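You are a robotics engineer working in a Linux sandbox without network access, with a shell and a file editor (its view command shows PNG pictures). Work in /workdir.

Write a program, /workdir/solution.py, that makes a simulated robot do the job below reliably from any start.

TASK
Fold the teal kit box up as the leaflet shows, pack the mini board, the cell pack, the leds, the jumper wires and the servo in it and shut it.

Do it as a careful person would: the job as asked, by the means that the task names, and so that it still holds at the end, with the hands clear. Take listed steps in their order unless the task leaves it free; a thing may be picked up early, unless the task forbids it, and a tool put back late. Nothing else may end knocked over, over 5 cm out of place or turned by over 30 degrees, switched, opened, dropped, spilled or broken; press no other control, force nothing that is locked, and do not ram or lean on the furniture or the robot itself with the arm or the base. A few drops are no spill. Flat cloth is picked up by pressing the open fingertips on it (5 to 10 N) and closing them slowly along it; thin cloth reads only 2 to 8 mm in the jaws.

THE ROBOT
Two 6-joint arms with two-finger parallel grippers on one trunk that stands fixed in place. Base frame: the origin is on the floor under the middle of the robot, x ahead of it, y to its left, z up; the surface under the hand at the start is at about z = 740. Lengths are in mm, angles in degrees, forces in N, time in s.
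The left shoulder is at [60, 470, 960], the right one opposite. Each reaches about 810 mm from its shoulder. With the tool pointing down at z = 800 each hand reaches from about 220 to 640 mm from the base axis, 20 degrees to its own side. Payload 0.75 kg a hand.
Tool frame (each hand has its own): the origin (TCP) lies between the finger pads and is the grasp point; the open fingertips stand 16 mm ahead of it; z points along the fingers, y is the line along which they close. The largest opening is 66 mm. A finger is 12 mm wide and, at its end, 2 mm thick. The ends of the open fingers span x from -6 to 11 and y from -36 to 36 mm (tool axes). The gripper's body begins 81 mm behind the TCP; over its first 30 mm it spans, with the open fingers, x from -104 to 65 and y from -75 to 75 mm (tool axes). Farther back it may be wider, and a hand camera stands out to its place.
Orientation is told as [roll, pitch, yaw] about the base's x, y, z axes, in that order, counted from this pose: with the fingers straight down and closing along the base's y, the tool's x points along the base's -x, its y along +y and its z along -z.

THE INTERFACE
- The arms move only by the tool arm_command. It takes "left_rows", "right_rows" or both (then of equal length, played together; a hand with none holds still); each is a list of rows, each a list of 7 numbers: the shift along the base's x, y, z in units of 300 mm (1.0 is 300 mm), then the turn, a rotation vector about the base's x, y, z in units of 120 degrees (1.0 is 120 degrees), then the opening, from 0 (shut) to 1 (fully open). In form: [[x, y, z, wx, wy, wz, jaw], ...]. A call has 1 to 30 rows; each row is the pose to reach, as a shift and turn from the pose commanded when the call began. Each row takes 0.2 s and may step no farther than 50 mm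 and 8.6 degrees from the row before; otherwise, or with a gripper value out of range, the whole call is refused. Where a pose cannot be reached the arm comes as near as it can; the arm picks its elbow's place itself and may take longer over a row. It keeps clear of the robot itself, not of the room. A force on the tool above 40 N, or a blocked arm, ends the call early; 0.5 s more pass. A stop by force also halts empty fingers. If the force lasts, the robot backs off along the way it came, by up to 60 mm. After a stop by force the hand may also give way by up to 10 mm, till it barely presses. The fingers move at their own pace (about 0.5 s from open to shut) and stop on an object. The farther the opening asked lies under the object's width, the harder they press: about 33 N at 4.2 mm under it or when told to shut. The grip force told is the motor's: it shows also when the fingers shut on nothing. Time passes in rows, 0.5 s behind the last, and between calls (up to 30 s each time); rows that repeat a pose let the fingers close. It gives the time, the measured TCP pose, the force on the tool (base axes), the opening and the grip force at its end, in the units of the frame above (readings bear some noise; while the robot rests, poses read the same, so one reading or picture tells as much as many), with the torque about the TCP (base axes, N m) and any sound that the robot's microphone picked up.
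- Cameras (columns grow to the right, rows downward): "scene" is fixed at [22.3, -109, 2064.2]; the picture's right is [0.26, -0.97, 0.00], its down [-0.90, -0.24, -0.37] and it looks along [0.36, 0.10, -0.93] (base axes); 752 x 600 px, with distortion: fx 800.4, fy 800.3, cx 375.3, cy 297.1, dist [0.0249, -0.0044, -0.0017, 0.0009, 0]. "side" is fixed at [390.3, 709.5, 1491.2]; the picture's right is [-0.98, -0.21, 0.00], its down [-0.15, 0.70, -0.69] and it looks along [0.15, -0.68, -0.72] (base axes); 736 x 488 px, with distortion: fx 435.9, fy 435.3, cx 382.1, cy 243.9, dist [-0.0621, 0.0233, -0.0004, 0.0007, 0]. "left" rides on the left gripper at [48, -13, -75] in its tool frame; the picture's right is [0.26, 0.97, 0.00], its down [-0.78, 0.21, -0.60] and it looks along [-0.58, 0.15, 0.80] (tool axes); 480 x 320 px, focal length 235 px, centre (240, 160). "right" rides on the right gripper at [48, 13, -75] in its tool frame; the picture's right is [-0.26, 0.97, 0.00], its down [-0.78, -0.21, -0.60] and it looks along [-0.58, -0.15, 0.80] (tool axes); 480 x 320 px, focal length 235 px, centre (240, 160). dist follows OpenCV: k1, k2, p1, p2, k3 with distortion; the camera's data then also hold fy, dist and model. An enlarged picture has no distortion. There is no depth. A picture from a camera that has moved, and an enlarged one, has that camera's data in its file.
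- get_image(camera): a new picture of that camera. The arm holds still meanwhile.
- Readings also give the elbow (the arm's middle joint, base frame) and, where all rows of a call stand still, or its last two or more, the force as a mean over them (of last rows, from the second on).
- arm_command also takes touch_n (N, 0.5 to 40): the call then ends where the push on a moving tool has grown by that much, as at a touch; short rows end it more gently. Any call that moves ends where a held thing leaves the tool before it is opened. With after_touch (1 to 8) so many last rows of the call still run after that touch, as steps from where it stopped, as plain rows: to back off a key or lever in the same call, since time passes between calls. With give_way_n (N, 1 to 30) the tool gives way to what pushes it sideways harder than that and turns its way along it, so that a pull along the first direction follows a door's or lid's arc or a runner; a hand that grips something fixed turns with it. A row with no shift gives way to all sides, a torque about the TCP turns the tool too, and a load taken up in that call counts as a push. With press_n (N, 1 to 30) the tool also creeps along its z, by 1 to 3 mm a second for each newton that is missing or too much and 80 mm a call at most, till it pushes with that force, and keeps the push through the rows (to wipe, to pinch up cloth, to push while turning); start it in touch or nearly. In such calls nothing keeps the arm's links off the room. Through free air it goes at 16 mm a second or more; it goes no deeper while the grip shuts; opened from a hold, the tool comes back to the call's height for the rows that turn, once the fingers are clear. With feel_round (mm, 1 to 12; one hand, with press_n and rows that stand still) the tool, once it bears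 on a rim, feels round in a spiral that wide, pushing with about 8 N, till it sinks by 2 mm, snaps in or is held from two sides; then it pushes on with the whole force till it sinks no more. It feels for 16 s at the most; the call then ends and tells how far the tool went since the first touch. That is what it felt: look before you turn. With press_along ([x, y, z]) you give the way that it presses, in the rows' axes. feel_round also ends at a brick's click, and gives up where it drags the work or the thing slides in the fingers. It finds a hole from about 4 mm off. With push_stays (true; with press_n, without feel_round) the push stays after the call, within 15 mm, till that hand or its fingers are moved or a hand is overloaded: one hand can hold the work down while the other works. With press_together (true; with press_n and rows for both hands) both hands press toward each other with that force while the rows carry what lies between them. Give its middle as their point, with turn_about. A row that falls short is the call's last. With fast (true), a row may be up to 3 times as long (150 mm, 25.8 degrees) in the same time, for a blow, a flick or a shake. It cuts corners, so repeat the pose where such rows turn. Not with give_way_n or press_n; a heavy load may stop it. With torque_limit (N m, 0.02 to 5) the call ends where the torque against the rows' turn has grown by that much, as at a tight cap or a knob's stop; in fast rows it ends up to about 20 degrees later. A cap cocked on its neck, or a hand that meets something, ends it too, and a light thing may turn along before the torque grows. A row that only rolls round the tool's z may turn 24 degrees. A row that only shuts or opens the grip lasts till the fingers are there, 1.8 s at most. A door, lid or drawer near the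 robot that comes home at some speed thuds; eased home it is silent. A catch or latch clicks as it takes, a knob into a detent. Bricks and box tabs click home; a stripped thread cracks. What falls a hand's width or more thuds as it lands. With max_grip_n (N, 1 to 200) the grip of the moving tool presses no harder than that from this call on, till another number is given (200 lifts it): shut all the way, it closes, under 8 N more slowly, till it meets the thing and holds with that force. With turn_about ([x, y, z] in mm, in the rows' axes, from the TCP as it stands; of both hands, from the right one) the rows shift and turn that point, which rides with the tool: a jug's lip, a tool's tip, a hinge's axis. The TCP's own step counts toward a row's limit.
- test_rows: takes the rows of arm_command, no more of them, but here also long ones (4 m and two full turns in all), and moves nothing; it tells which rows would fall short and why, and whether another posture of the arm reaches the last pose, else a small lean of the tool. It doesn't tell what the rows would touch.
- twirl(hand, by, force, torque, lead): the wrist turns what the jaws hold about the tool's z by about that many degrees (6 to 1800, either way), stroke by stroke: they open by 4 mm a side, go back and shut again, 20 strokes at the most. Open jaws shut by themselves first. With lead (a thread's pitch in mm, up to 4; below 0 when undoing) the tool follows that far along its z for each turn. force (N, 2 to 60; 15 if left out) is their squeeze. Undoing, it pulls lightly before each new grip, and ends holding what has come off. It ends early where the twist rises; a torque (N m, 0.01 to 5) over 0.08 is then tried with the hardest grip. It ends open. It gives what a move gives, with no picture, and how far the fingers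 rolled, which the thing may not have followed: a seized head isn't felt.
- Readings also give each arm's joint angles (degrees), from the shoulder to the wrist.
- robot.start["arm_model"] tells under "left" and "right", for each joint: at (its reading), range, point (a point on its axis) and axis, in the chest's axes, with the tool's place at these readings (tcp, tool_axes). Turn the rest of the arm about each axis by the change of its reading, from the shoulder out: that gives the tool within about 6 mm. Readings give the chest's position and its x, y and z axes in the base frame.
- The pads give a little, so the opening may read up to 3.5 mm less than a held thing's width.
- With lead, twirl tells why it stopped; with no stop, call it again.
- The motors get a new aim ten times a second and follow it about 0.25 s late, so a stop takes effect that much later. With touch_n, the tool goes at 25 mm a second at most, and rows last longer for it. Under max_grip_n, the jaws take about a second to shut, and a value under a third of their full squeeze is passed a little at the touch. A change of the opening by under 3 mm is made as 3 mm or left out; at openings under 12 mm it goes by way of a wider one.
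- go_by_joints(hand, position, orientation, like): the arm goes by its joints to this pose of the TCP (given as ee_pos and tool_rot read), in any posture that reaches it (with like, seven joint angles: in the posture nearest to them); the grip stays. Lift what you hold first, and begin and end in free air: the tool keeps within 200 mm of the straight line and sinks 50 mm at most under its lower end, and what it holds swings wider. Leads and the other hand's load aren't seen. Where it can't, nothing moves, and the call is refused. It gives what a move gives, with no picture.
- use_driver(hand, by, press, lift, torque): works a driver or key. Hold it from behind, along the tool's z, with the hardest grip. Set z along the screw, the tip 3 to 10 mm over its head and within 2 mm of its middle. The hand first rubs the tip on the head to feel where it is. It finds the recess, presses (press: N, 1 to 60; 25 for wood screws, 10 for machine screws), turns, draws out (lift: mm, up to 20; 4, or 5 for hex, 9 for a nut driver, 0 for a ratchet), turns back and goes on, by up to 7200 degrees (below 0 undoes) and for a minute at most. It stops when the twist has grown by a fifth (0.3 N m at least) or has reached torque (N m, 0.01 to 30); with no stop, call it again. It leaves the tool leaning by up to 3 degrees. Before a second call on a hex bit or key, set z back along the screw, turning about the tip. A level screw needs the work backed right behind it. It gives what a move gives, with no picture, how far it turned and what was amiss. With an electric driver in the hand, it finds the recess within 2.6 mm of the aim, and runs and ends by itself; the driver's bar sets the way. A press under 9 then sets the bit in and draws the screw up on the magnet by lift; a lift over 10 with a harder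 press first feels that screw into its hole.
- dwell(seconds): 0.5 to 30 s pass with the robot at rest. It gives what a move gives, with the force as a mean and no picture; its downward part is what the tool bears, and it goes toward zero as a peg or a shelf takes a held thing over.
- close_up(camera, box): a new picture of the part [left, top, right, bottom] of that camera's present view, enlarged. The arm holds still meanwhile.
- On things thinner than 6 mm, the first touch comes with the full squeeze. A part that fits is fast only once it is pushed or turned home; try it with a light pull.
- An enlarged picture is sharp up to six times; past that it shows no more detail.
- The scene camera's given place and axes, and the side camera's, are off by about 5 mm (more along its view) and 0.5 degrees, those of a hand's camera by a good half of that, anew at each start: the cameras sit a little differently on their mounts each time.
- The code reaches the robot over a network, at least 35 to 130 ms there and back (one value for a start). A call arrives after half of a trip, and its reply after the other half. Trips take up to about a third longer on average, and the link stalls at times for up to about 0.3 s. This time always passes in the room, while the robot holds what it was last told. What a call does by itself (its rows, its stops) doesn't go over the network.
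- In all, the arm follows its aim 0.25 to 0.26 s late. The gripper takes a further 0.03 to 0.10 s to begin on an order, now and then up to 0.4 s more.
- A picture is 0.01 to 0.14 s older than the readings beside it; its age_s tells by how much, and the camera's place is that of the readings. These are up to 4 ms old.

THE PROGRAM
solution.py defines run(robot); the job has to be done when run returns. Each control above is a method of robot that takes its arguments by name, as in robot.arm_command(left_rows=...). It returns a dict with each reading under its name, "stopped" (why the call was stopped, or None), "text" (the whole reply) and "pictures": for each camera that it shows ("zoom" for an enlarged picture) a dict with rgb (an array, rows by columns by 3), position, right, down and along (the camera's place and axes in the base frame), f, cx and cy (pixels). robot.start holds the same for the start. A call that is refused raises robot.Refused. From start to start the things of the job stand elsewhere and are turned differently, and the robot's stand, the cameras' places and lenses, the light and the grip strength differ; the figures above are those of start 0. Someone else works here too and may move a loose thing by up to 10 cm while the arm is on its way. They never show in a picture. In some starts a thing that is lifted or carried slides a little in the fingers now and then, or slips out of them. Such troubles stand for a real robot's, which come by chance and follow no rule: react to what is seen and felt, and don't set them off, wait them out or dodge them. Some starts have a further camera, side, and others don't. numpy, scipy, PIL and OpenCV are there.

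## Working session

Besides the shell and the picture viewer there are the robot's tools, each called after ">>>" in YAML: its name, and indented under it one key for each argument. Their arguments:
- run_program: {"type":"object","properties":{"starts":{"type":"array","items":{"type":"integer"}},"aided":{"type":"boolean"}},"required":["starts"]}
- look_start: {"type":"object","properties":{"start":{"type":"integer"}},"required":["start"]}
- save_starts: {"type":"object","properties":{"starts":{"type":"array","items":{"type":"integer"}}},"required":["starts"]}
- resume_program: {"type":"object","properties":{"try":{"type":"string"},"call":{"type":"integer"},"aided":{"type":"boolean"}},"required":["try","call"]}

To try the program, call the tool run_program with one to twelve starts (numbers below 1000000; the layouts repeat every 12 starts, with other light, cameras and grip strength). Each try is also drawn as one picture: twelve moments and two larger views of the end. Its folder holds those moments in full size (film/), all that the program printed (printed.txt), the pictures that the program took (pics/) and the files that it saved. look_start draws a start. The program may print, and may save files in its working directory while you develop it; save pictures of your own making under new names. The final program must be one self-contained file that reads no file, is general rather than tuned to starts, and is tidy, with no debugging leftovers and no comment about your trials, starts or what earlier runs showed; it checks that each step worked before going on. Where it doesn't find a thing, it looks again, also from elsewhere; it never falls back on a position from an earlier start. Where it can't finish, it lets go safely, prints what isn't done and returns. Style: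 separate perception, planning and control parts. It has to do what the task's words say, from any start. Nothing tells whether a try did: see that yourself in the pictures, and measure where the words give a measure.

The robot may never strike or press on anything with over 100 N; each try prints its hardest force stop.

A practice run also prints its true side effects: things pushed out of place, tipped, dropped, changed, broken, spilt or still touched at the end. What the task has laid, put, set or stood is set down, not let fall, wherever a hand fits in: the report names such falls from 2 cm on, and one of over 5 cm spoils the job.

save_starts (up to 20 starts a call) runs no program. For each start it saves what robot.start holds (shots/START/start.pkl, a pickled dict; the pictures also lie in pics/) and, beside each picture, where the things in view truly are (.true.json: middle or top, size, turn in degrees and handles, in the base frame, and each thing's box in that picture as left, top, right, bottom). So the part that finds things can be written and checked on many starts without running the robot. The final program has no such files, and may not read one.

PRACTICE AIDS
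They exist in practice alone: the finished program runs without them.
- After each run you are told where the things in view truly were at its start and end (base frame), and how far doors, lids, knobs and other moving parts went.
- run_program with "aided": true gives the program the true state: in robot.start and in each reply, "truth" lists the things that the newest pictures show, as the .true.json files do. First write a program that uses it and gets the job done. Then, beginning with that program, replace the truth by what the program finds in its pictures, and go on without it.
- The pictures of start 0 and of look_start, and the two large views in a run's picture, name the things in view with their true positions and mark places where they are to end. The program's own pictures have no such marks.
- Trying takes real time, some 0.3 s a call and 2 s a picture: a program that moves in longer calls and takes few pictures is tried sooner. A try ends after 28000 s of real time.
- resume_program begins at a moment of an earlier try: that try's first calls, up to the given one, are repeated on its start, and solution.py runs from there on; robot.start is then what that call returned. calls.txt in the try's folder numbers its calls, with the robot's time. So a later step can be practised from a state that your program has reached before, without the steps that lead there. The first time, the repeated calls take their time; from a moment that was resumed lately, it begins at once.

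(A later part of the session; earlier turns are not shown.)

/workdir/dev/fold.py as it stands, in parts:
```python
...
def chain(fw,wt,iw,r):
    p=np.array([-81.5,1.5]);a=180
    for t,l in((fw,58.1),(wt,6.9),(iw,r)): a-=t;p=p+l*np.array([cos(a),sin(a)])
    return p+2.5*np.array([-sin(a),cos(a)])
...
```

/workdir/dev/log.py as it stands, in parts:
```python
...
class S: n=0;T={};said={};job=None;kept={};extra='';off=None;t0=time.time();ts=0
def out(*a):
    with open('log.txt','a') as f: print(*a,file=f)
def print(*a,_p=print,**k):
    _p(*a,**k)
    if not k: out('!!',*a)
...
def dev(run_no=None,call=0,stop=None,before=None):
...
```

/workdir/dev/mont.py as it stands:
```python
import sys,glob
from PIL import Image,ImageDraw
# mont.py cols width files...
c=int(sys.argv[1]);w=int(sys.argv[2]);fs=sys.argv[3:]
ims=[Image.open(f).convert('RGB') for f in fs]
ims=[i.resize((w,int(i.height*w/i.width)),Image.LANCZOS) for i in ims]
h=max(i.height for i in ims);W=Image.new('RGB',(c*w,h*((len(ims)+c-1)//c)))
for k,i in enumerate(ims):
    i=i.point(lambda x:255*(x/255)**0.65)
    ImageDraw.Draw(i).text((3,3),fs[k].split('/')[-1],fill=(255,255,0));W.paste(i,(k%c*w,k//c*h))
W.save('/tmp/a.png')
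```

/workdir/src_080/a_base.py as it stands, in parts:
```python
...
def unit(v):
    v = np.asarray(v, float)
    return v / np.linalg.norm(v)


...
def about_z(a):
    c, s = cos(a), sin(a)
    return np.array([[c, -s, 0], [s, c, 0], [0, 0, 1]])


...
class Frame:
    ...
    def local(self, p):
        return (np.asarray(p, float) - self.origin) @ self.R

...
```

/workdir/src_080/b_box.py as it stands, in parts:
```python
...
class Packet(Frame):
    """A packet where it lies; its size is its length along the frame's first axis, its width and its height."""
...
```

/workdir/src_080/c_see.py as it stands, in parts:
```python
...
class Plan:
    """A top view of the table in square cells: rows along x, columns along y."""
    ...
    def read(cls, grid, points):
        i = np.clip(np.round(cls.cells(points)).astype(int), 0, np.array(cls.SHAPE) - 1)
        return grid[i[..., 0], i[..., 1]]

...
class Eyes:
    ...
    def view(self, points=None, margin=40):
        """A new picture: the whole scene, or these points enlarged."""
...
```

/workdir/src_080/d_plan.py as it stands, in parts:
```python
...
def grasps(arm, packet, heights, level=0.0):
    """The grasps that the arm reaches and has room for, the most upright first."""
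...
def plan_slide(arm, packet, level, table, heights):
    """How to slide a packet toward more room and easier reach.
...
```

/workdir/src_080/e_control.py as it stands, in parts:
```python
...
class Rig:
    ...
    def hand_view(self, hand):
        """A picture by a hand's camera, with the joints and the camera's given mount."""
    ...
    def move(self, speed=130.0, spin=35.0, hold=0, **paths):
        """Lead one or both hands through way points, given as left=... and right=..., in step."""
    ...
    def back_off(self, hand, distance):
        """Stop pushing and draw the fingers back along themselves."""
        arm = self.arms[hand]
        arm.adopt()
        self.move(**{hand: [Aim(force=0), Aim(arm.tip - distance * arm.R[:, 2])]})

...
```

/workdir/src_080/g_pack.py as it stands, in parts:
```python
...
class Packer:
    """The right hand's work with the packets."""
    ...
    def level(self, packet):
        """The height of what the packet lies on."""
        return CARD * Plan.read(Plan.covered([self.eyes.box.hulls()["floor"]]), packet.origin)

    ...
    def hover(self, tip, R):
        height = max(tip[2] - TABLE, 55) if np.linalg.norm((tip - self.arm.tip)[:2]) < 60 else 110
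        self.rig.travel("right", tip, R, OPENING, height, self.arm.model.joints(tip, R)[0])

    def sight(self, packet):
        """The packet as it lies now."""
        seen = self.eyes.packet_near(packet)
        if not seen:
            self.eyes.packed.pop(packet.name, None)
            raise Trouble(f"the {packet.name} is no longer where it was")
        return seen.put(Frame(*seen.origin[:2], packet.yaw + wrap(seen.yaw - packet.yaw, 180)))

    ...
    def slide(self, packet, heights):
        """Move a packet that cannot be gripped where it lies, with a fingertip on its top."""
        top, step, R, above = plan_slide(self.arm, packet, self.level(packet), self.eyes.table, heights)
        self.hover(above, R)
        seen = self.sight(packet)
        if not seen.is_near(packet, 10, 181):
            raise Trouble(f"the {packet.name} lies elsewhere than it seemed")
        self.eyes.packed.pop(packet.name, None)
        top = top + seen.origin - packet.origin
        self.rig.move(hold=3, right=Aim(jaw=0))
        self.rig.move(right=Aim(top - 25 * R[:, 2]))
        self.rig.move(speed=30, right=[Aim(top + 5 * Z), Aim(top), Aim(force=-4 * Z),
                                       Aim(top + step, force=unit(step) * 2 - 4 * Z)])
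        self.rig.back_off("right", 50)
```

```bash
cd /workdir && tail -72 runs/081_start1007/calls.txt | awk '{printf "%s %s; ",$1,$4}'; echo; grep -h "slide:" -B3 -A3 runs/063_start159/log.txt runs/076_start351/log.txt | cut -c1-160
```

```text
594 go_by_joints; 595 close_up; 596 get_image; 597 close_up; 598 arm_command; 599 get_image; 600 arm_command; 601 go_by_joints; 602 arm_command; 603 get_image; 604 close_up; 605 arm_command; 606 arm_command; 607 go_by_joints; 608 close_up; 609 get_image; 610 close_up; 611 arm_command; 612 get_image; 613 arm_command; 614 arm_command; 615 arm_command; 616 arm_command; 617 arm_command; 618 go_by_joints; 619 close_up; 620 get_image; 621 close_up; 622 arm_command; 623 get_image; 624 arm_command; 625 arm_command; 626 arm_command; 627 arm_command; 628 arm_command; 629 go_by_joints; 630 close_up; 631 get_image; 632 close_up; 633 arm_command; 634 get_image; 635 arm_command; 636 arm_command; 637 arm_command; 638 arm_command; 639 arm_command; 640 go_by_joints; 641 close_up; 642 get_image; 643 close_up; 644 arm_command; 645 get_image; 646 arm_command; 647 arm_command; 648 arm_command; 649 arm_command; 650 arm_command; 651 go_by_joints; 652 close_up; 653 get_image; 654 close_up; 655 arm_command; 656 get_image; 657 arm_command; 658 arm_command; 659 arm_command; 660 arm_command; 661 arm_command; 662 go_by_joints; 663 close_up; 664 get_image; 665 close_up; 
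== 87 put the mini board aside (sim 92 real 5)
  88 slide:112 R -228,-159,41 e -2,-1,-2 F 1,-0,2 | box(419,-11,0 y15 t0) 
  hand sees mini board [-2.4  5.2] 0 [72. 44. 17.]
  90 slide:117 R -190,-180,21 e -4,5,2 F -8,2,15 | 
  91 slide:119 R -173,-185,67 e -1,-1,-1 F -1,-1,-2 | 
  92 take:100 R -172,-184,166 e 0,-0,-4 F -0,-0,-3 | 
  94 look [410.7 -17.6] 14.8 q0.92 err [-0.4  0.5 -0. ] 
== 96 put the mini board aside (sim 109 real 12)
--
== 485 pack the jumper wires (sim 764 real 426)
  486 hover:34 R -159,-308,61 e -4,-0,-2 F 0,0,2 | 
  hand sees jumper wires [-5.4  3.1] -1 [70. 30. 16.]
  488 slide:118 R -161,-307,60 e -5,1,-3 F 2,0,0 | 
  489 slide:119 R -159,-305,40 e -4,-1,-2 F 1,-1,2 | 
  490 slide:120 R -120,-267,16 e -2,-1,-2 F -5,-2,4 | 
  491 slide:122 R -104,-268,63 e -1,-1,0 F 0,1,-3 | 
  492 clear_view:107 R -104,-270,167 e -2,-3,-3 F 1,1,-2 | 
  494 look [ 385.3 -115. ] 0.2 q0.83 err [1.3 1.  0.5] ffe=85(90) BW=29(0) LID=-0(12)
== 496 pack the mini board (sim 780 real 436)
```

```bash
cd /workdir && python3 - <<'EOF'
import pickle
K=pickle.load(open('runs/082_start1007/kept.pkl','rb'))[597]
x,y,yaw,f=K['box'];K['box']=(x-6,y-3,yaw,f)
print(K['packed'].keys(),K['tries'])
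pickle.dump({610:K},open('runs/081_start1007/kept.pkl','wb'))
EOF
cat > /tmp/e.py <<'EOF'
import sys;sys.path.insert(0,'dev');from ed import *
sub('src/g_pack.py',('''        self.rig.move(speed=30, right=[Aim(top + 5 * Z), Aim(top), Aim(force=-4 * Z),
                                       Aim(top + step, force=unit(step) * 2 - 4 * Z)])
''','''        self.rig.move(speed=30, right=[Aim(top + 5 * Z), Aim(top), Aim(force=-4 * Z)])
        self.rig.move(speed=30, right=Aim(top + step, force=unit(step) * 2 - 4 * Z))
'''))
EOF
python3 /tmp/e.py; sh dev/dev.sh "'081_start1007',610,before='job.tries[\"pack the jumper wires\"]=4'"
```

```text
dict_keys(['leds', 'cell pack', 'mini board', 'servo']) {'put the leds aside': 1, 'put the cell pack aside': 1, 'put the mini board aside': 2, 'move the box for the near wall': 1, 'fold the near wall': 1, 'move the box for the far wall': 1, 'fold the far wall': 1, 'fold the near back ear': 1, 'fold the far back ear': 1, 'move the box for the front': 1, 'fold the near front ear': 1, 'fold the far front ear': 1, 'square the walls': 1, "crease the wall's top": 1, 'fold the front wall': 1, 'move the box for the near wing': 1, 'fold the near wing': 1, 'fold the far wing': 1, 'crease the tuck': 1, 'fold the back wall': 1, 'pack the leds': 1, 'pack the cell pack': 1, 'pack the mini board': 1, 'pack the servo': 1}
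```

>>> resume_program:
  try: "081_start1007"
  call: 610
  aided: true

```text
start 1007: the program ran to its end; ended at 934 s after 30 calls; force stops 0; side effects: none; picture: runs/083_start1007/film.png
truly, at the start (base frame, mm): teal kit box middle [472.0, 147.0, 741.0], turned -18.0 degrees; mini board middle [519.0, -233.0, 748.0], turned 2.0 degrees; teal kit box inside top [473.0, 148.0, 743.0], turned -18.0 degrees; cell pack middle [499.0, -135.0, 748.0], turned 92.0 degrees; leds middle [392.0, -205.0, 748.0], turned 14.0 degrees; jumper wires middle [671.0, -125.0, 748.0], turned 53.0 degrees; servo middle [617.0, -213.0, 749.0], turned 166.0 degrees; teal kit box left front ear middle [324.0, 83.0, 741.0], turned to -0.0 degrees (shut 90.0, open 0.0); teal kit box left side middle [358.0, 185.0, 741.0], turned to 0.0 degrees (shut 90.0, open 0.0); teal kit box front wall middle [437.0, 42.0, 741.0], turned to -0.0 degrees (shut 90.0, open 0.0); teal kit box wall top middle [427.0, 11.0, 741.0], turned to -0.0 degrees (shut 90.0, open 0.0); teal kit box inner wall middle [417.0, -19.0, 741.0], turned to -0.0 degrees (shut 90.0, open 0.0); teal kit box left back ear middle [392.0, 287.0, 741.0], turned to 0.0 degrees (shut 90.0, open 0.0); teal kit box right front ear middle [553.0, 7.0, 741.0], turned to -0.0 degrees (shut 90.0, open 0.0); teal kit box back wall middle [508.0, 252.0, 741.0], turned to -0.0 degrees (shut 90.0, open 0.0); teal kit box right side middle [587.0, 109.0, 741.0], turned to -0.0 degrees (shut 90.0, open 0.0)
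truly, at the end (base frame, mm): teal kit box middle [395.0, -127.0, 741.0], turned 0.0 degrees; mini board middle [356.0, -93.0, 751.0], turned 91.0 degrees; teal kit box inside top [395.0, -125.0, 743.0], turned 0.0 degrees; cell pack middle [440.0, -158.0, 751.0], turned 90.0 degrees; leds middle [398.0, -165.0, 751.0], turned -92.0 degrees; jumper wires middle [723.0, -127.0, 748.0], turned 42.0 degrees; servo middle [351.0, -164.0, 752.0], turned 91.0 degrees; purple keycap middle [395.0, 542.0, 746.0], turned -92.0 degrees; orange keycap middle [395.0, 492.0, 746.0], turned -87.0 degrees; blue keycap middle [447.0, 542.0, 746.0], turned -94.0 degrees; white keycap middle [447.0, 592.0, 746.0], turned -96.0 degrees; red keycap middle [447.0, 492.0, 746.0], turned -90.0 degrees; yellow keycap middle [499.0, 542.0, 746.0], turned -83.0 degrees; pink keycap middle [499.0, 592.0, 746.0], turned -89.0 degrees; keypad case middle [495.0, 712.0, 757.0], turned -90.0 degrees; brass knob middle [565.0, 572.0, 748.0], turned -90.0 degrees
truly, parts that move: teal kit box left front ear turns from 90 (shut) to 0 (open) degrees: -0 at the start, -78.2 to 168.8 on the way, 89.6 at the end; teal kit box left side turns from 90 (shut) to 0 (open) degrees: 0 at the start, 0 to 161.5 on the way, 89.2 at the end; teal kit box front wall turns from 90 (shut) to 0 (open) degrees: -0 at the start, -0 to 90.5 on the way, 89.5 at the end; teal kit box wall top turns from 90 (shut) to 0 (open) degrees: -0 at the start, -0.1 to 98.3 on the way, 89.5 at the end; teal kit box inner wall turns from 90 (shut) to 0 (open) degrees: -0 at the start, -0 to 109.7 on the way, 89.8 at the end; teal kit box left back ear turns from 90 (shut) to 0 (open) degrees: 0 at the start, -78.3 to 165.1 on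 the way, 85.5 at the end; teal kit box right front ear turns from 90 (shut) to 0 (open) degrees: -0 at the start, -78.8 to 166.8 on the way, 89.6 at the end; teal kit box back wall turns from 90 (shut) to 0 (open) degrees: -0 at the start, -0.1 to 27.7 on the way, 27.5 at the end
```

```bash
cd /workdir && cat runs/083_start1007/log.txt | cut -c1-200
```

```text
== 616 pack the jumper wires (sim 893 real 4)
  617 hover:34 R 237,-81,108 e -1,2,1 F -6,-1,3 | box(395,-127,0 y0 t0) FAR=89 ffe=90 WT=90 FW=90 IW=90 fbe=85 nfe=90 
  hand sees jumper wires [-2.2  1.6] 0 [70. 30. 16.]
  619 slide:124 R 237,-81,109 e -0,2,1 F -6,-2,1 | 
  620 slide:125 R 289,-26,39 e -1,2,3 F -8,-3,3 | fwg=95 
  621 slide:126 R 303,-14,18 e 0,-0,-2 F -6,-2,7 | 
  622 slide:127 R 241,-36,3 e -6,-1,-17 F 7,2,-5 | BW=28 
  623 slide:128 R 217,-62,35 e 3,-0,-1 F 6,2,-4 | 
  624 clear_view:108 R 215,-63,169 e 1,-1,-1 F -2,0,-5 | 
  626 look [ 402.2 -121.4] 0.4 q0.81 err [ 1.4 -0.2  0.6] fbe=90(85)
== 628 pack the jumper wires (sim 914 real 12)
  629 hover:34 R 233,-79,108 e -0,2,-0 F -6,-3,1 | 
  hand sees jumper wires [-2.7  1.1] 0 [70. 30. 16.]
  631 slide:124 R 233,-79,108 e -0,2,-0 F -5,-2,2 | 
  632 slide:125 R 284,-24,38 e -1,2,2 F -8,-3,3 | 
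  633 slide:126 R 300,-12,18 e 1,0,-2 F -8,-3,7 | 
  634 slide:127 R 236,-35,3 e -6,-2,-17 F 7,3,-6 | 
  635 slide:128 R 211,-61,35 e 2,-0,-1 F 6,2,-4 | 
  636 clear_view:108 R 210,-62,168 e 1,-1,-2 F 0,-0,-4 | 
  638 look [ 402.3 -121.4] 0.4 q0.82 err [ 1.5 -0.3  0.6] fbe=90(85)
== 640 pack the jumper wires (sim 933 real 21)
ERR Trouble('could not pack the jumper wires') take:94 < take:74 < work:88 < go:94
```

```bash
cd /workdir && cat > /tmp/t2.py <<'EOF'
import sys,json,time;sys.argv,A=['x','0','none'],sys.argv
exec(open('/workdir/dev/dry.py').read())
arm=rig.right;H=np.zeros(Plan.SHAPE,np.float32);sh=arm.model.chain.shoulder
class T: inside=np.full(Plan.SHAPE,99.)
for name in PACKETS:
  row=[]
  for rel in (0,15,30,45,60,75,90):
    best=[0,0]
    for r in range(620,800,6):
        p=Packet(name,*(sh+about_z(27)@X*r)[:2],27+rel,PACKETS[name].size)
        if grasps(arm,p,H): best[0]=r
        elif r>best[0]+12: break
    for r in range(722,800,6):
        p=Packet(name,*(sh+about_z(27)@X*r)[:2],27+rel,PACKETS[name].size)
        try: plan_slide(arm,p,0,T,H);best[1]=r
        except Trouble: break
    row.append(best)
  print(name,row,flush=True)
EOF
time python3 /tmp/t2.py; grep -n "can_reach\|can_work_at\|joint_margin" src/*.py
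```

```text
mini board [[722, 752], [716, 758], [698, 758], [662, 758], [626, 752], [0, 746], [0, 740]]
cell pack [[722, 746], [716, 746], [698, 746], [662, 746], [698, 740], [716, 734], [722, 734]]
leds [[722, 740], [716, 746], [698, 746], [662, 746], [698, 740], [716, 740], [722, 734]]
jumper wires [[722, 752], [716, 752], [698, 752], [662, 746], [626, 746], [0, 734], [0, 734]]
servo [[722, 740], [716, 746], [698, 746], [662, 746], [698, 740], [716, 740], [722, 740]]
src/a_base.py:160:            return min(options, key=lambda q: abs(q[3]) + 0.4 * abs(q[5]) + 1000 * (joint_margin(q) < 4)), spare
src/a_base.py:213:def joint_margin(q):
src/d_plan.py:31:        if all(arm.can_reach(p, axes(angle), spare) for p in points):
src/d_plan.py:46:        if arm.can_reach(close, R, 10) and arm.follow([Aim(over, R, 0, 0), Aim(close), Aim(on)]) is not None:
src/d_plan.py:71:def can_work_at(arm, tip, R, spare=8.0):
src/d_plan.py:72:    return arm.can_reach(tip, R, spare) and spares_platform(arm, tip, R)
src/d_plan.py:160:            if can_work_at(arm, tip, R) and can_work_at(arm, tip + 30 * Z, R):
src/d_plan.py:219:        if (abs(wrap(goal.yaw - packet.yaw)) < 135 and can_work_at(arm, put.tip, put.R)
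src/d_plan.py:247:            if all(can_work_at(arm, p, R) and is_clear(heights, p, R, 0) for p in (top, top + step)):
src/e_control.py:65:    def can_reach(self, tip, R, spare=8.0):
src/e_control.py:67:        return left > spare and joint_margin(q) > 4 and abs(q[4]) > 6
src/e_control.py:80:        return Aim(tip, self.model.tip(np.clip(q, JOINT_MIN + 10, JOINT_MAX - 10))[1] if joint_margin(q) < 10 else R)
src/e_control.py:90:                if spare < 3 or joint_margin(new) < 3 or abs(new[4]) < 8 or np.abs(new - q).max() > 40:
src/e_control.py:107:            if spare < 1 or joint_margin(new) < 1:
src/h_job.py:60:            tip = next((p for p in tips if can_work_at(arm, p, R, 15)), None)/workdir/src/c_see.py:147: RuntimeWarning: overflow encountered in multiply
  return cv2.distanceTransform((~grid).astype(np.uint8), cv2.DIST_L2, 5) * cls.CELL

real	0m30.794s
user	0m30.871s
sys	0m0.076s
```

```bash
cd /workdir && cat > solution.py <<'EOF'
import sys; sys.path.insert(0,'/workdir/dev')
import log
from log import *
def slide(self, packet, heights):
    top, step, R, above = plan_slide(self.arm, packet, self.level(packet), self.eyes.table, heights)
    self.hover(above, R)
    seen = self.sight(packet)
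    top = top + seen.origin - packet.origin
    out('top',seen.local(top),step,R)
    self.rig.move(hold=3, right=Aim(jaw=0))
    self.rig.move(right=Aim(top - 25 * R[:, 2]))
    def tell():
        t=S.T['jumper wires'];out('   ',np.array(t['centre']),t['yaw'],t.get('tilt'),seen.local(self.arm.tip),self.arm.q,self.arm.force)
    self.rig.move(speed=30, right=Aim(top + 5 * Z));tell()
    self.rig.move(speed=30, right=Aim(top));tell()
    self.rig.move(speed=30, right=Aim(force=-4 * Z));tell()
    self.rig.hand_view('right');self.eyes.view([packet.origin],80)
    for k in (0.05,0.1,0.15,0.2,0.4):
        self.rig.move(speed=30, right=Aim(top + k*step, force=unit(step) * 2 - 4 * Z));tell()
    self.rig.back_off("right", 50)
Packer.slide=slide
run=dev('081_start1007',610,before='job.tries["pack the jumper wires"]=5')
EOF
```

```text
(no output)
```

>>> resume_program:
  try: "081_start1007"
  call: 610
  aided: true

```text
start 1007: the program ran to its end; ended at 918 s after 26 calls; force stops 0; side effects: none; picture: runs/084_start1007/film.png
truly, at the start (base frame, mm): teal kit box middle [472.0, 147.0, 741.0], turned -18.0 degrees; mini board middle [519.0, -233.0, 748.0], turned 2.0 degrees; teal kit box inside top [473.0, 148.0, 743.0], turned -18.0 degrees; cell pack middle [499.0, -135.0, 748.0], turned 92.0 degrees; leds middle [392.0, -205.0, 748.0], turned 14.0 degrees; jumper wires middle [671.0, -125.0, 748.0], turned 53.0 degrees; servo middle [617.0, -213.0, 749.0], turned 166.0 degrees; teal kit box left front ear middle [324.0, 83.0, 741.0], turned to -0.0 degrees (shut 90.0, open 0.0); teal kit box left side middle [358.0, 185.0, 741.0], turned to 0.0 degrees (shut 90.0, open 0.0); teal kit box front wall middle [437.0, 42.0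, 741.0], turned to -0.0 degrees (shut 90.0, open 0.0); teal kit box wall top middle [427.0, 11.0, 741.0], turned to -0.0 degrees (shut 90.0, open 0.0); teal kit box inner wall middle [417.0, -19.0, 741.0], turned to -0.0 degrees (shut 90.0, open 0.0); teal kit box left back ear middle [392.0, 287.0, 741.0], turned to 0.0 degrees (shut 90.0, open 0.0); teal kit box right front ear middle [553.0, 7.0, 741.0], turned to -0.0 degrees (shut 90.0, open 0.0); teal kit box back wall middle [508.0, 252.0, 741.0], turned to -0.0 degrees (shut 90.0, open 0.0); teal kit box right side middle [587.0, 109.0, 741.0], turned to -0.0 degrees (shut 90.0, open 0.0)
truly, at the end (base frame, mm): teal kit box middle [395.0, -127.0, 741.0], turned 0.0 degrees; mini board middle [356.0, -93.0, 751.0], turned 91.0 degrees; teal kit box inside top [395.0, -125.0, 743.0], turned 0.0 degrees; cell pack middle [440.0, -158.0, 751.0], turned 90.0 degrees; leds middle [398.0, -165.0, 751.0], turned -92.0 degrees; jumper wires middle [723.0, -127.0, 748.0], turned 42.0 degrees; servo middle [351.0, -164.0, 752.0], turned 91.0 degrees; purple keycap middle [395.0, 542.0, 746.0], turned -92.0 degrees; green keycap middle [395.0, 592.0, 746.0], turned -88.0 degrees; orange keycap middle [395.0, 492.0, 746.0], turned -87.0 degrees; blue keycap middle [447.0, 542.0, 746.0], turned -94.0 degrees; white keycap middle [447.0, 592.0, 746.0], turned -96.0 degrees; red keycap middle [447.0, 492.0, 746.0], turned -90.0 degrees; yellow keycap middle [499.0, 542.0, 746.0], turned -83.0 degrees; pink keycap middle [499.0, 592.0, 746.0], turned -89.0 degrees; keypad case middle [495.0, 712.0, 757.0], turned -90.0 degrees
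truly, parts that move: teal kit box left front ear turns from 90 (shut) to 0 (open) degrees: -0 at the start, -0 to -0 on the way, -0 at the end; teal kit box left side turns from 90 (shut) to 0 (open) degrees: 0 at the start, 0 to 0 on the way, 0 at the end; teal kit box front wall turns from 90 (shut) to 0 (open) degrees: -0 at the start, -0 to 89.5 on the way, 89.5 at the end; teal kit box wall top turns from 90 (shut) to 0 (open) degrees: -0 at the start, -0 to 89.5 on the way, 89.5 at the end; teal kit box inner wall turns from 90 (shut) to 0 (open) degrees: -0 at the start, -0 to 89.8 on the way, 89.8 at the end; teal kit box left back ear turns from 90 (shut) to 0 (open) degrees: 0 at the start, 0 to 0 on the way, 0 at the end; teal kit box right front ear turns from 90 (shut) to 0 (open) degrees: -0 at the start, -0 to 89.6 on the way, 89.6 at the end; teal kit box back wall turns from 90 (shut) to 0 (open) degrees: -0 at the start, -0 to -0 on the way, -0 at the end
```

```bash
cd /workdir && cat runs/084_start1007/log.txt | cut -c1-200; ls runs/084_start1007/pics | tr '\n' ' '; python3 dev/mont.py 2 700 $(ls runs/084_start1007/pics/*right.png | tail -1) $(ls runs/084_start1007/pics/*zoom.png | tail -3 | head -1)
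```

```text
== 616 pack the jumper wires (sim 893 real 4)
  617 hover:34 R 236,-81,108 e -2,3,0 F -7,-1,3 | box(395,-127,0 y0 t0) FAR=89 ffe=90 WT=90 FW=90 IW=90 fbe=85 
  hand sees jumper wires [-2.2  1. ] 0 [70. 30. 16.]
top [-28.    8.   19.8] [-56.4 -20.5   0. ] [[ 0.5  0.7  0.5]
 [ 0.5 -0.7  0.5]
 [ 0.8 -0.  -0.6]]
  619 put_aside:30 R 237,-81,108 e -1,2,0 F -7,-2,1 | 
  620 put_aside:30 R 290,-28,38 e 0,1,2 F -8,-3,3 | 
  621 put_aside:30 R 304,-14,28 e 0,1,3 F -10,-3,5 | 
    [ 723. -127.  748.] 42.0 0 [-27.2   8.4  27.6] [ 20.8  64.   51.8  52.7  25.2 122.9] [-10.2  -3.4   4.6]
  622 put_aside:30 R 305,-13,23 e 2,2,3 F -10,-3,4 | 
    [ 723. -127.  748.] 42.0 0 [-25.6   8.   23.2] [ 20.8  65.   50.6  52.3  25.4 123.4] [-9.6 -3.1  3.8]
  623 put_aside:30 R 304,-14,17 e 0,1,-3 F -4,-2,5 | 
    [ 723. -127.  748.] 42.0 0 [-27.    8.6  17.1] [ 20.8  65.5  50.7  52.9  25.2 122.3] [-3.6 -1.7  4.7]
  626 put_aside:30 R 299,-15,17 e -1,1,-3 F 9,3,0 | 
    [ 723. -127.  748.] 42.0 0 [-31.   10.7  17. ] [ 20.9  64.4  52.9  54.2  24.5 121.3] [8.5 3.3 0.5]
  627 put_aside:30 R 297,-16,17 e -0,1,-2 F 9,3,1 | 
    [ 723. -127.  748.] 42.0 0 [-33.1  11.4  17.4] [ 20.9  63.8  54.1  55.4  24.1 119.9] [8.9 2.6 0.6]
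  628 put_aside:30 R 292,-18,12 e -3,0,-8 F 9,2,-2 | 
    [ 723. -127.  748.] 42.0 0 [-38.6  13.6  11.8] [ 20.9  63.3  56.   56.9  23.7 118.1] [ 8.5  1.9 -1.5]
  629 put_aside:30 R 286,-20,4 e -6,-1,-16 F 8,3,-5 | 
    [ 723. -127.  748.] 42.0 0 [-44.5  16.1   4.3] [ 20.9  63.1  57.6  58.1  23.5 116.6] [ 7.8  3.2 -4.6]
  630 put_aside:30 R 273,-25,2 e -8,-2,-18 F 8,2,-4 | 
    [ 723. -127.  748.] 42.0 0 [-57.1  21.    2.3] [ 20.9  60.6  63.4  65.4  21.9 108.6] [ 8.   2.4 -4. ]
  631 put_aside:30 R 249,-53,35 e 3,-2,-1 F 7,2,-5 | 
  632 clear_view:108 R 247,-54,167 e 1,-3,-3 F -1,-0,-4 | 
  634 look [ 402.2 -121.4] 0.4 q0.81 err [ 1.4 -0.2  0.6] fbe=90(85)
== 636 pack the jumper wires (sim 917 real 14)
ERR Trouble('could not pack the jumper wires') take:94 < take:74 < work:88 < go:94
667_zoom.json 667_zoom.png 670_scene.json 670_scene.png 671_zoom.json 671_zoom.png 672_scene.json 672_scene.png 673_zoom.json 673_zoom.png 675_right.json 675_right.png 681_right.json 681_right.png 682_zoom.json 682_zoom.png 691_zoom.json 691_zoom.png 692_scene.json 692_scene.png 693_zoom.json 693_zoom.png 
```

View /tmp/a.png

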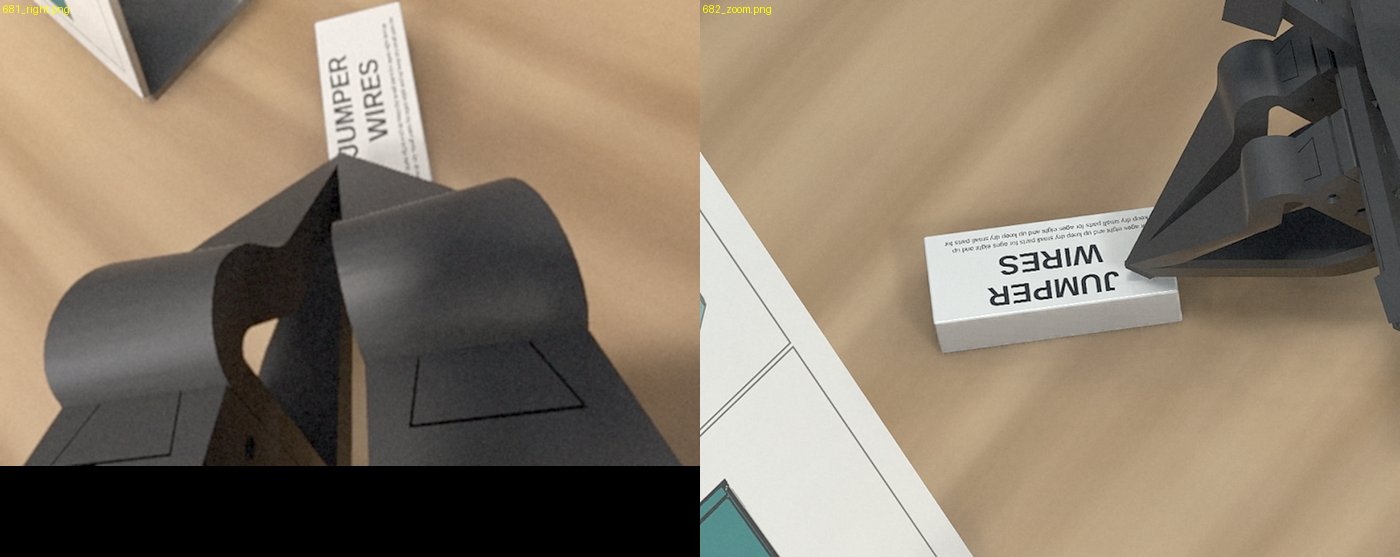

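```bash
cd /workdir && sed -n '/^== 87/,/^== 13/p' runs/063_start159/log.txt | cut -c1-150 | head -40; grep -n "pack the jumper" -A9 runs/076_start351/log.txt | cut -c1-150 | head -50
```

```text
== 87 put the mini board aside (sim 92 real 5)
  88 slide:112 R -228,-159,41 e -2,-1,-2 F 1,-0,2 | box(419,-11,0 y15 t0) 
  hand sees mini board [-2.4  5.2] 0 [72. 44. 17.]
  90 slide:117 R -190,-180,21 e -4,5,2 F -8,2,15 | 
  91 slide:119 R -173,-185,67 e -1,-1,-1 F -1,-1,-2 | 
  92 take:100 R -172,-184,166 e 0,-0,-4 F -0,-0,-3 | 
  94 look [410.7 -17.6] 14.8 q0.92 err [-0.4  0.5 -0. ] 
== 96 put the mini board aside (sim 109 real 12)
  97 hover:35 R -199,-196,57 e -3,-2,-3 F 1,0,2 | 
  hand sees mini board [-0.9  2.4] -1 [72. 44. 17.]
  99 carry:74 R -189,-182,2 e -2,-1,-3 F -0,-1,3 | 
  100 carry:75 R -186,-180,7 e -1,-0,-1 F -1,-1,-2 | 
  101 carry:76 R -186,-179,7 e -1,1,-1 F -1,1,-0 w43.2 | 
  102 carry:79 R -182,-216,36 e -3,-0,-2 F 3,2,-3 w43.2 | 
  103 set_down:93 R -182,-217,14 e -2,-1,-3 F 1,-0,2 w43.2 | 
  104 set_down:96 R -180,-215,6 e -2,-0,1 F -6,-3,13 w43.2 | 
  105 set_down:97 R -179,-215,4 e -0,-0,-1 F -3,-1,2 | 
  106 set_down:98 R -180,-218,66 e -1,-2,-1 F -1,-1,-4 | 
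  107 take:100 R -180,-218,169 e -0,-3,-1 F -0,0,-3 | 
  109 look [410.7 -17.6] 14.8 q0.92 err [-0.4  0.4 -0. ] 
== 111 move the box for the near wall (sim 128 real 21)
  112 press:24 L -0,201,97 e -0,1,-3 F -2,5,2 | 
  113 look [410.6 -17.6] 14.8 q0.91 err [-0.4  0.5 -0. ] 
  114 press:28 L -1,200,13 e -1,0,-2 F 0,-1,2 | 
  115 press:29 L 0,200,5 e 0,-0,3 F -1,3,20 | 
  116 press:24 R -1,-172,101 e -1,2,1 F -6,-2,1 | 
  117 look [411.2 -18.3] 14.8 q0.89 err [ 0.2 -0.2 -0. ] 
  118 press:28 R -1,-171,14 e -1,3,-1 F 1,0,2 | 
  119 press:29 R -2,-171,5 e -2,3,2 F -4,-2,18 | 
  120 look [411.3 -18.2] 14.8 q0.89 err [ 0.2 -0.2 -0. ] 
  121 drag:75 L 56,185,5 e -2,-2,-0 F -8,7,13 R -39,-175,5 e -0,-3,1 F 7,-1,7 | 
  122 drag:80 L 56,185,5 e -4,-4,-0 F -5,-1,9 R -39,-174,5 e -1,-7,0 F -3,-4,15 | 
  123 drag:80 L 58,186,5 e -3,-5,-0 F -3,-3,7 R -38,-174,5 e -1,-10,0 F -7,-7,22 | 
  124 look [420.  -24.9] 3.7 q0.92 err [  8.9  -6.8 -11.1] 
  125 drag:75 L 24,201,5 e -1,-0,0 F -8,3,12 R -24,-170,5 e -0,-2,1 F 8,-1,8 | 
  126 look [420.2 -24.6] 1.2 q0.90 err [  9.1  -6.5 -13.7] 
  127 drag:85 L 15,203,93 e -1,1,-2 F -0,0,-3 R -17,-171,94 e -0,0,-1 F -0,0,-2 | 
  128 take:100 L 15,203,168 e -0,1,-2 F -0,0,-3 | 
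  130 take:100 R -17,-171,167 e -1,0,-3 F -0,1,-3 | 
  132 look [420.1 -24.5] 1.0 q0.93 err [  9.   -6.5 -13.8] 
387:== 474 pack the jumper wires (sim 751 real 415)
388-  475 hover:34 R -130,-269,59 e -3,0,-1 F 1,0,3 | 
389-  hand sees jumper wires [-16.2 -17.7] -2 [70. 30. 16.]
390-  477 hover:34 R -131,-269,57 e -3,-0,-3 F -0,0,2 | 
391-!! scene sees jumper wires None None None
392:!! pack the jumper wires: the jumper wires is no longer where it was
393-  480 let_go:117 R -130,-270,126 e 0,-1,-1 F -0,1,-2 | 
394-  481 clear_view:107 R -130,-271,169 e -0,-2,-1 F -0,1,-3 | 
395-  483 look [ 385.3 -115. ] 0.2 q0.83 err [1.3 1.  0.5] ffe=85(90) BW=29(0) LID=-0(12)
396:== 485 pack the jumper wires (sim 764 real 426)
397-  486 hover:34 R -159,-308,61 e -4,-0,-2 F 0,0,2 | 
398-  hand sees jumper wires [-5.4  3.1] -1 [70. 30. 16.]
399-  488 slide:118 R -161,-307,60 e -5,1,-3 F 2,0,0 | 
400-  489 slide:119 R -159,-305,40 e -4,-1,-2 F 1,-1,2 | 
401-  490 slide:120 R -120,-267,16 e -2,-1,-2 F -5,-2,4 | 
402-  491 slide:122 R -104,-268,63 e -1,-1,0 F 0,1,-3 | 
403-  492 clear_view:107 R -104,-270,167 e -2,-3,-3 F 1,1,-2 | 
404-  494 look [ 385.3 -115. ] 0.2 q0.83 err [1.3 1.  0.5] ffe=85(90) BW=29(0) LID=-0(12)
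405-== 496 pack the mini board (sim 780 real 436)
--
459:== 556 pack the jumper wires (sim 864 real 480)
460-  557 hover:34 R -131,-290,58 e -4,1,-2 F -0,-0,1 | 
461-  hand sees jumper wires [-4.1  3.8] 0 [70. 30. 16.]
462-  559 carry:73 R -132,-274,32 e -5,-1,-3 F -0,0,2 | 
463-  560 carry:74 R -131,-273,3 e -3,0,-2 F 2,1,3 | 
464-  561 carry:75 R -124,-273,8 e 1,0,0 F -2,-0,-3 | 
465-  562 carry:76 R -122,-273,8 e 2,1,1 F 0,0,-1 w28.3 | 
466-  563 carry:79 R 11,33,79 e -1,-1,-2 F -4,-5,2 w28.3 | 
467-  564 look [ 387.4 -114.6] 0.5 q0.87 err [1.5 0.4 0.9] ffe=84(90)
468-  565 set_down:93 R 12,34,18 e 0,-0,-2 F 0,-1,2 w28.3 | 
```

```bash
cd /workdir && ls && diff -r src src_080 | head -40
```

```text
built_055.py
built_081.py
dev
old
pics
runs
shots
solution.py
src
src_047
src_051
src_056
src_064
src_070
src_074
src_076
src_079
src_080
start0
diff -r src/g_pack.py src_080/g_pack.py
126,127c126,127
<         self.rig.move(speed=30, right=[Aim(top + 5 * Z), Aim(top), Aim(force=-4 * Z)])
<         self.rig.move(speed=30, right=Aim(top + step, force=unit(step) * 2 - 4 * Z))
---
>         self.rig.move(speed=30, right=[Aim(top + 5 * Z), Aim(top), Aim(force=-4 * Z),
>                                        Aim(top + step, force=unit(step) * 2 - 4 * Z)])
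```

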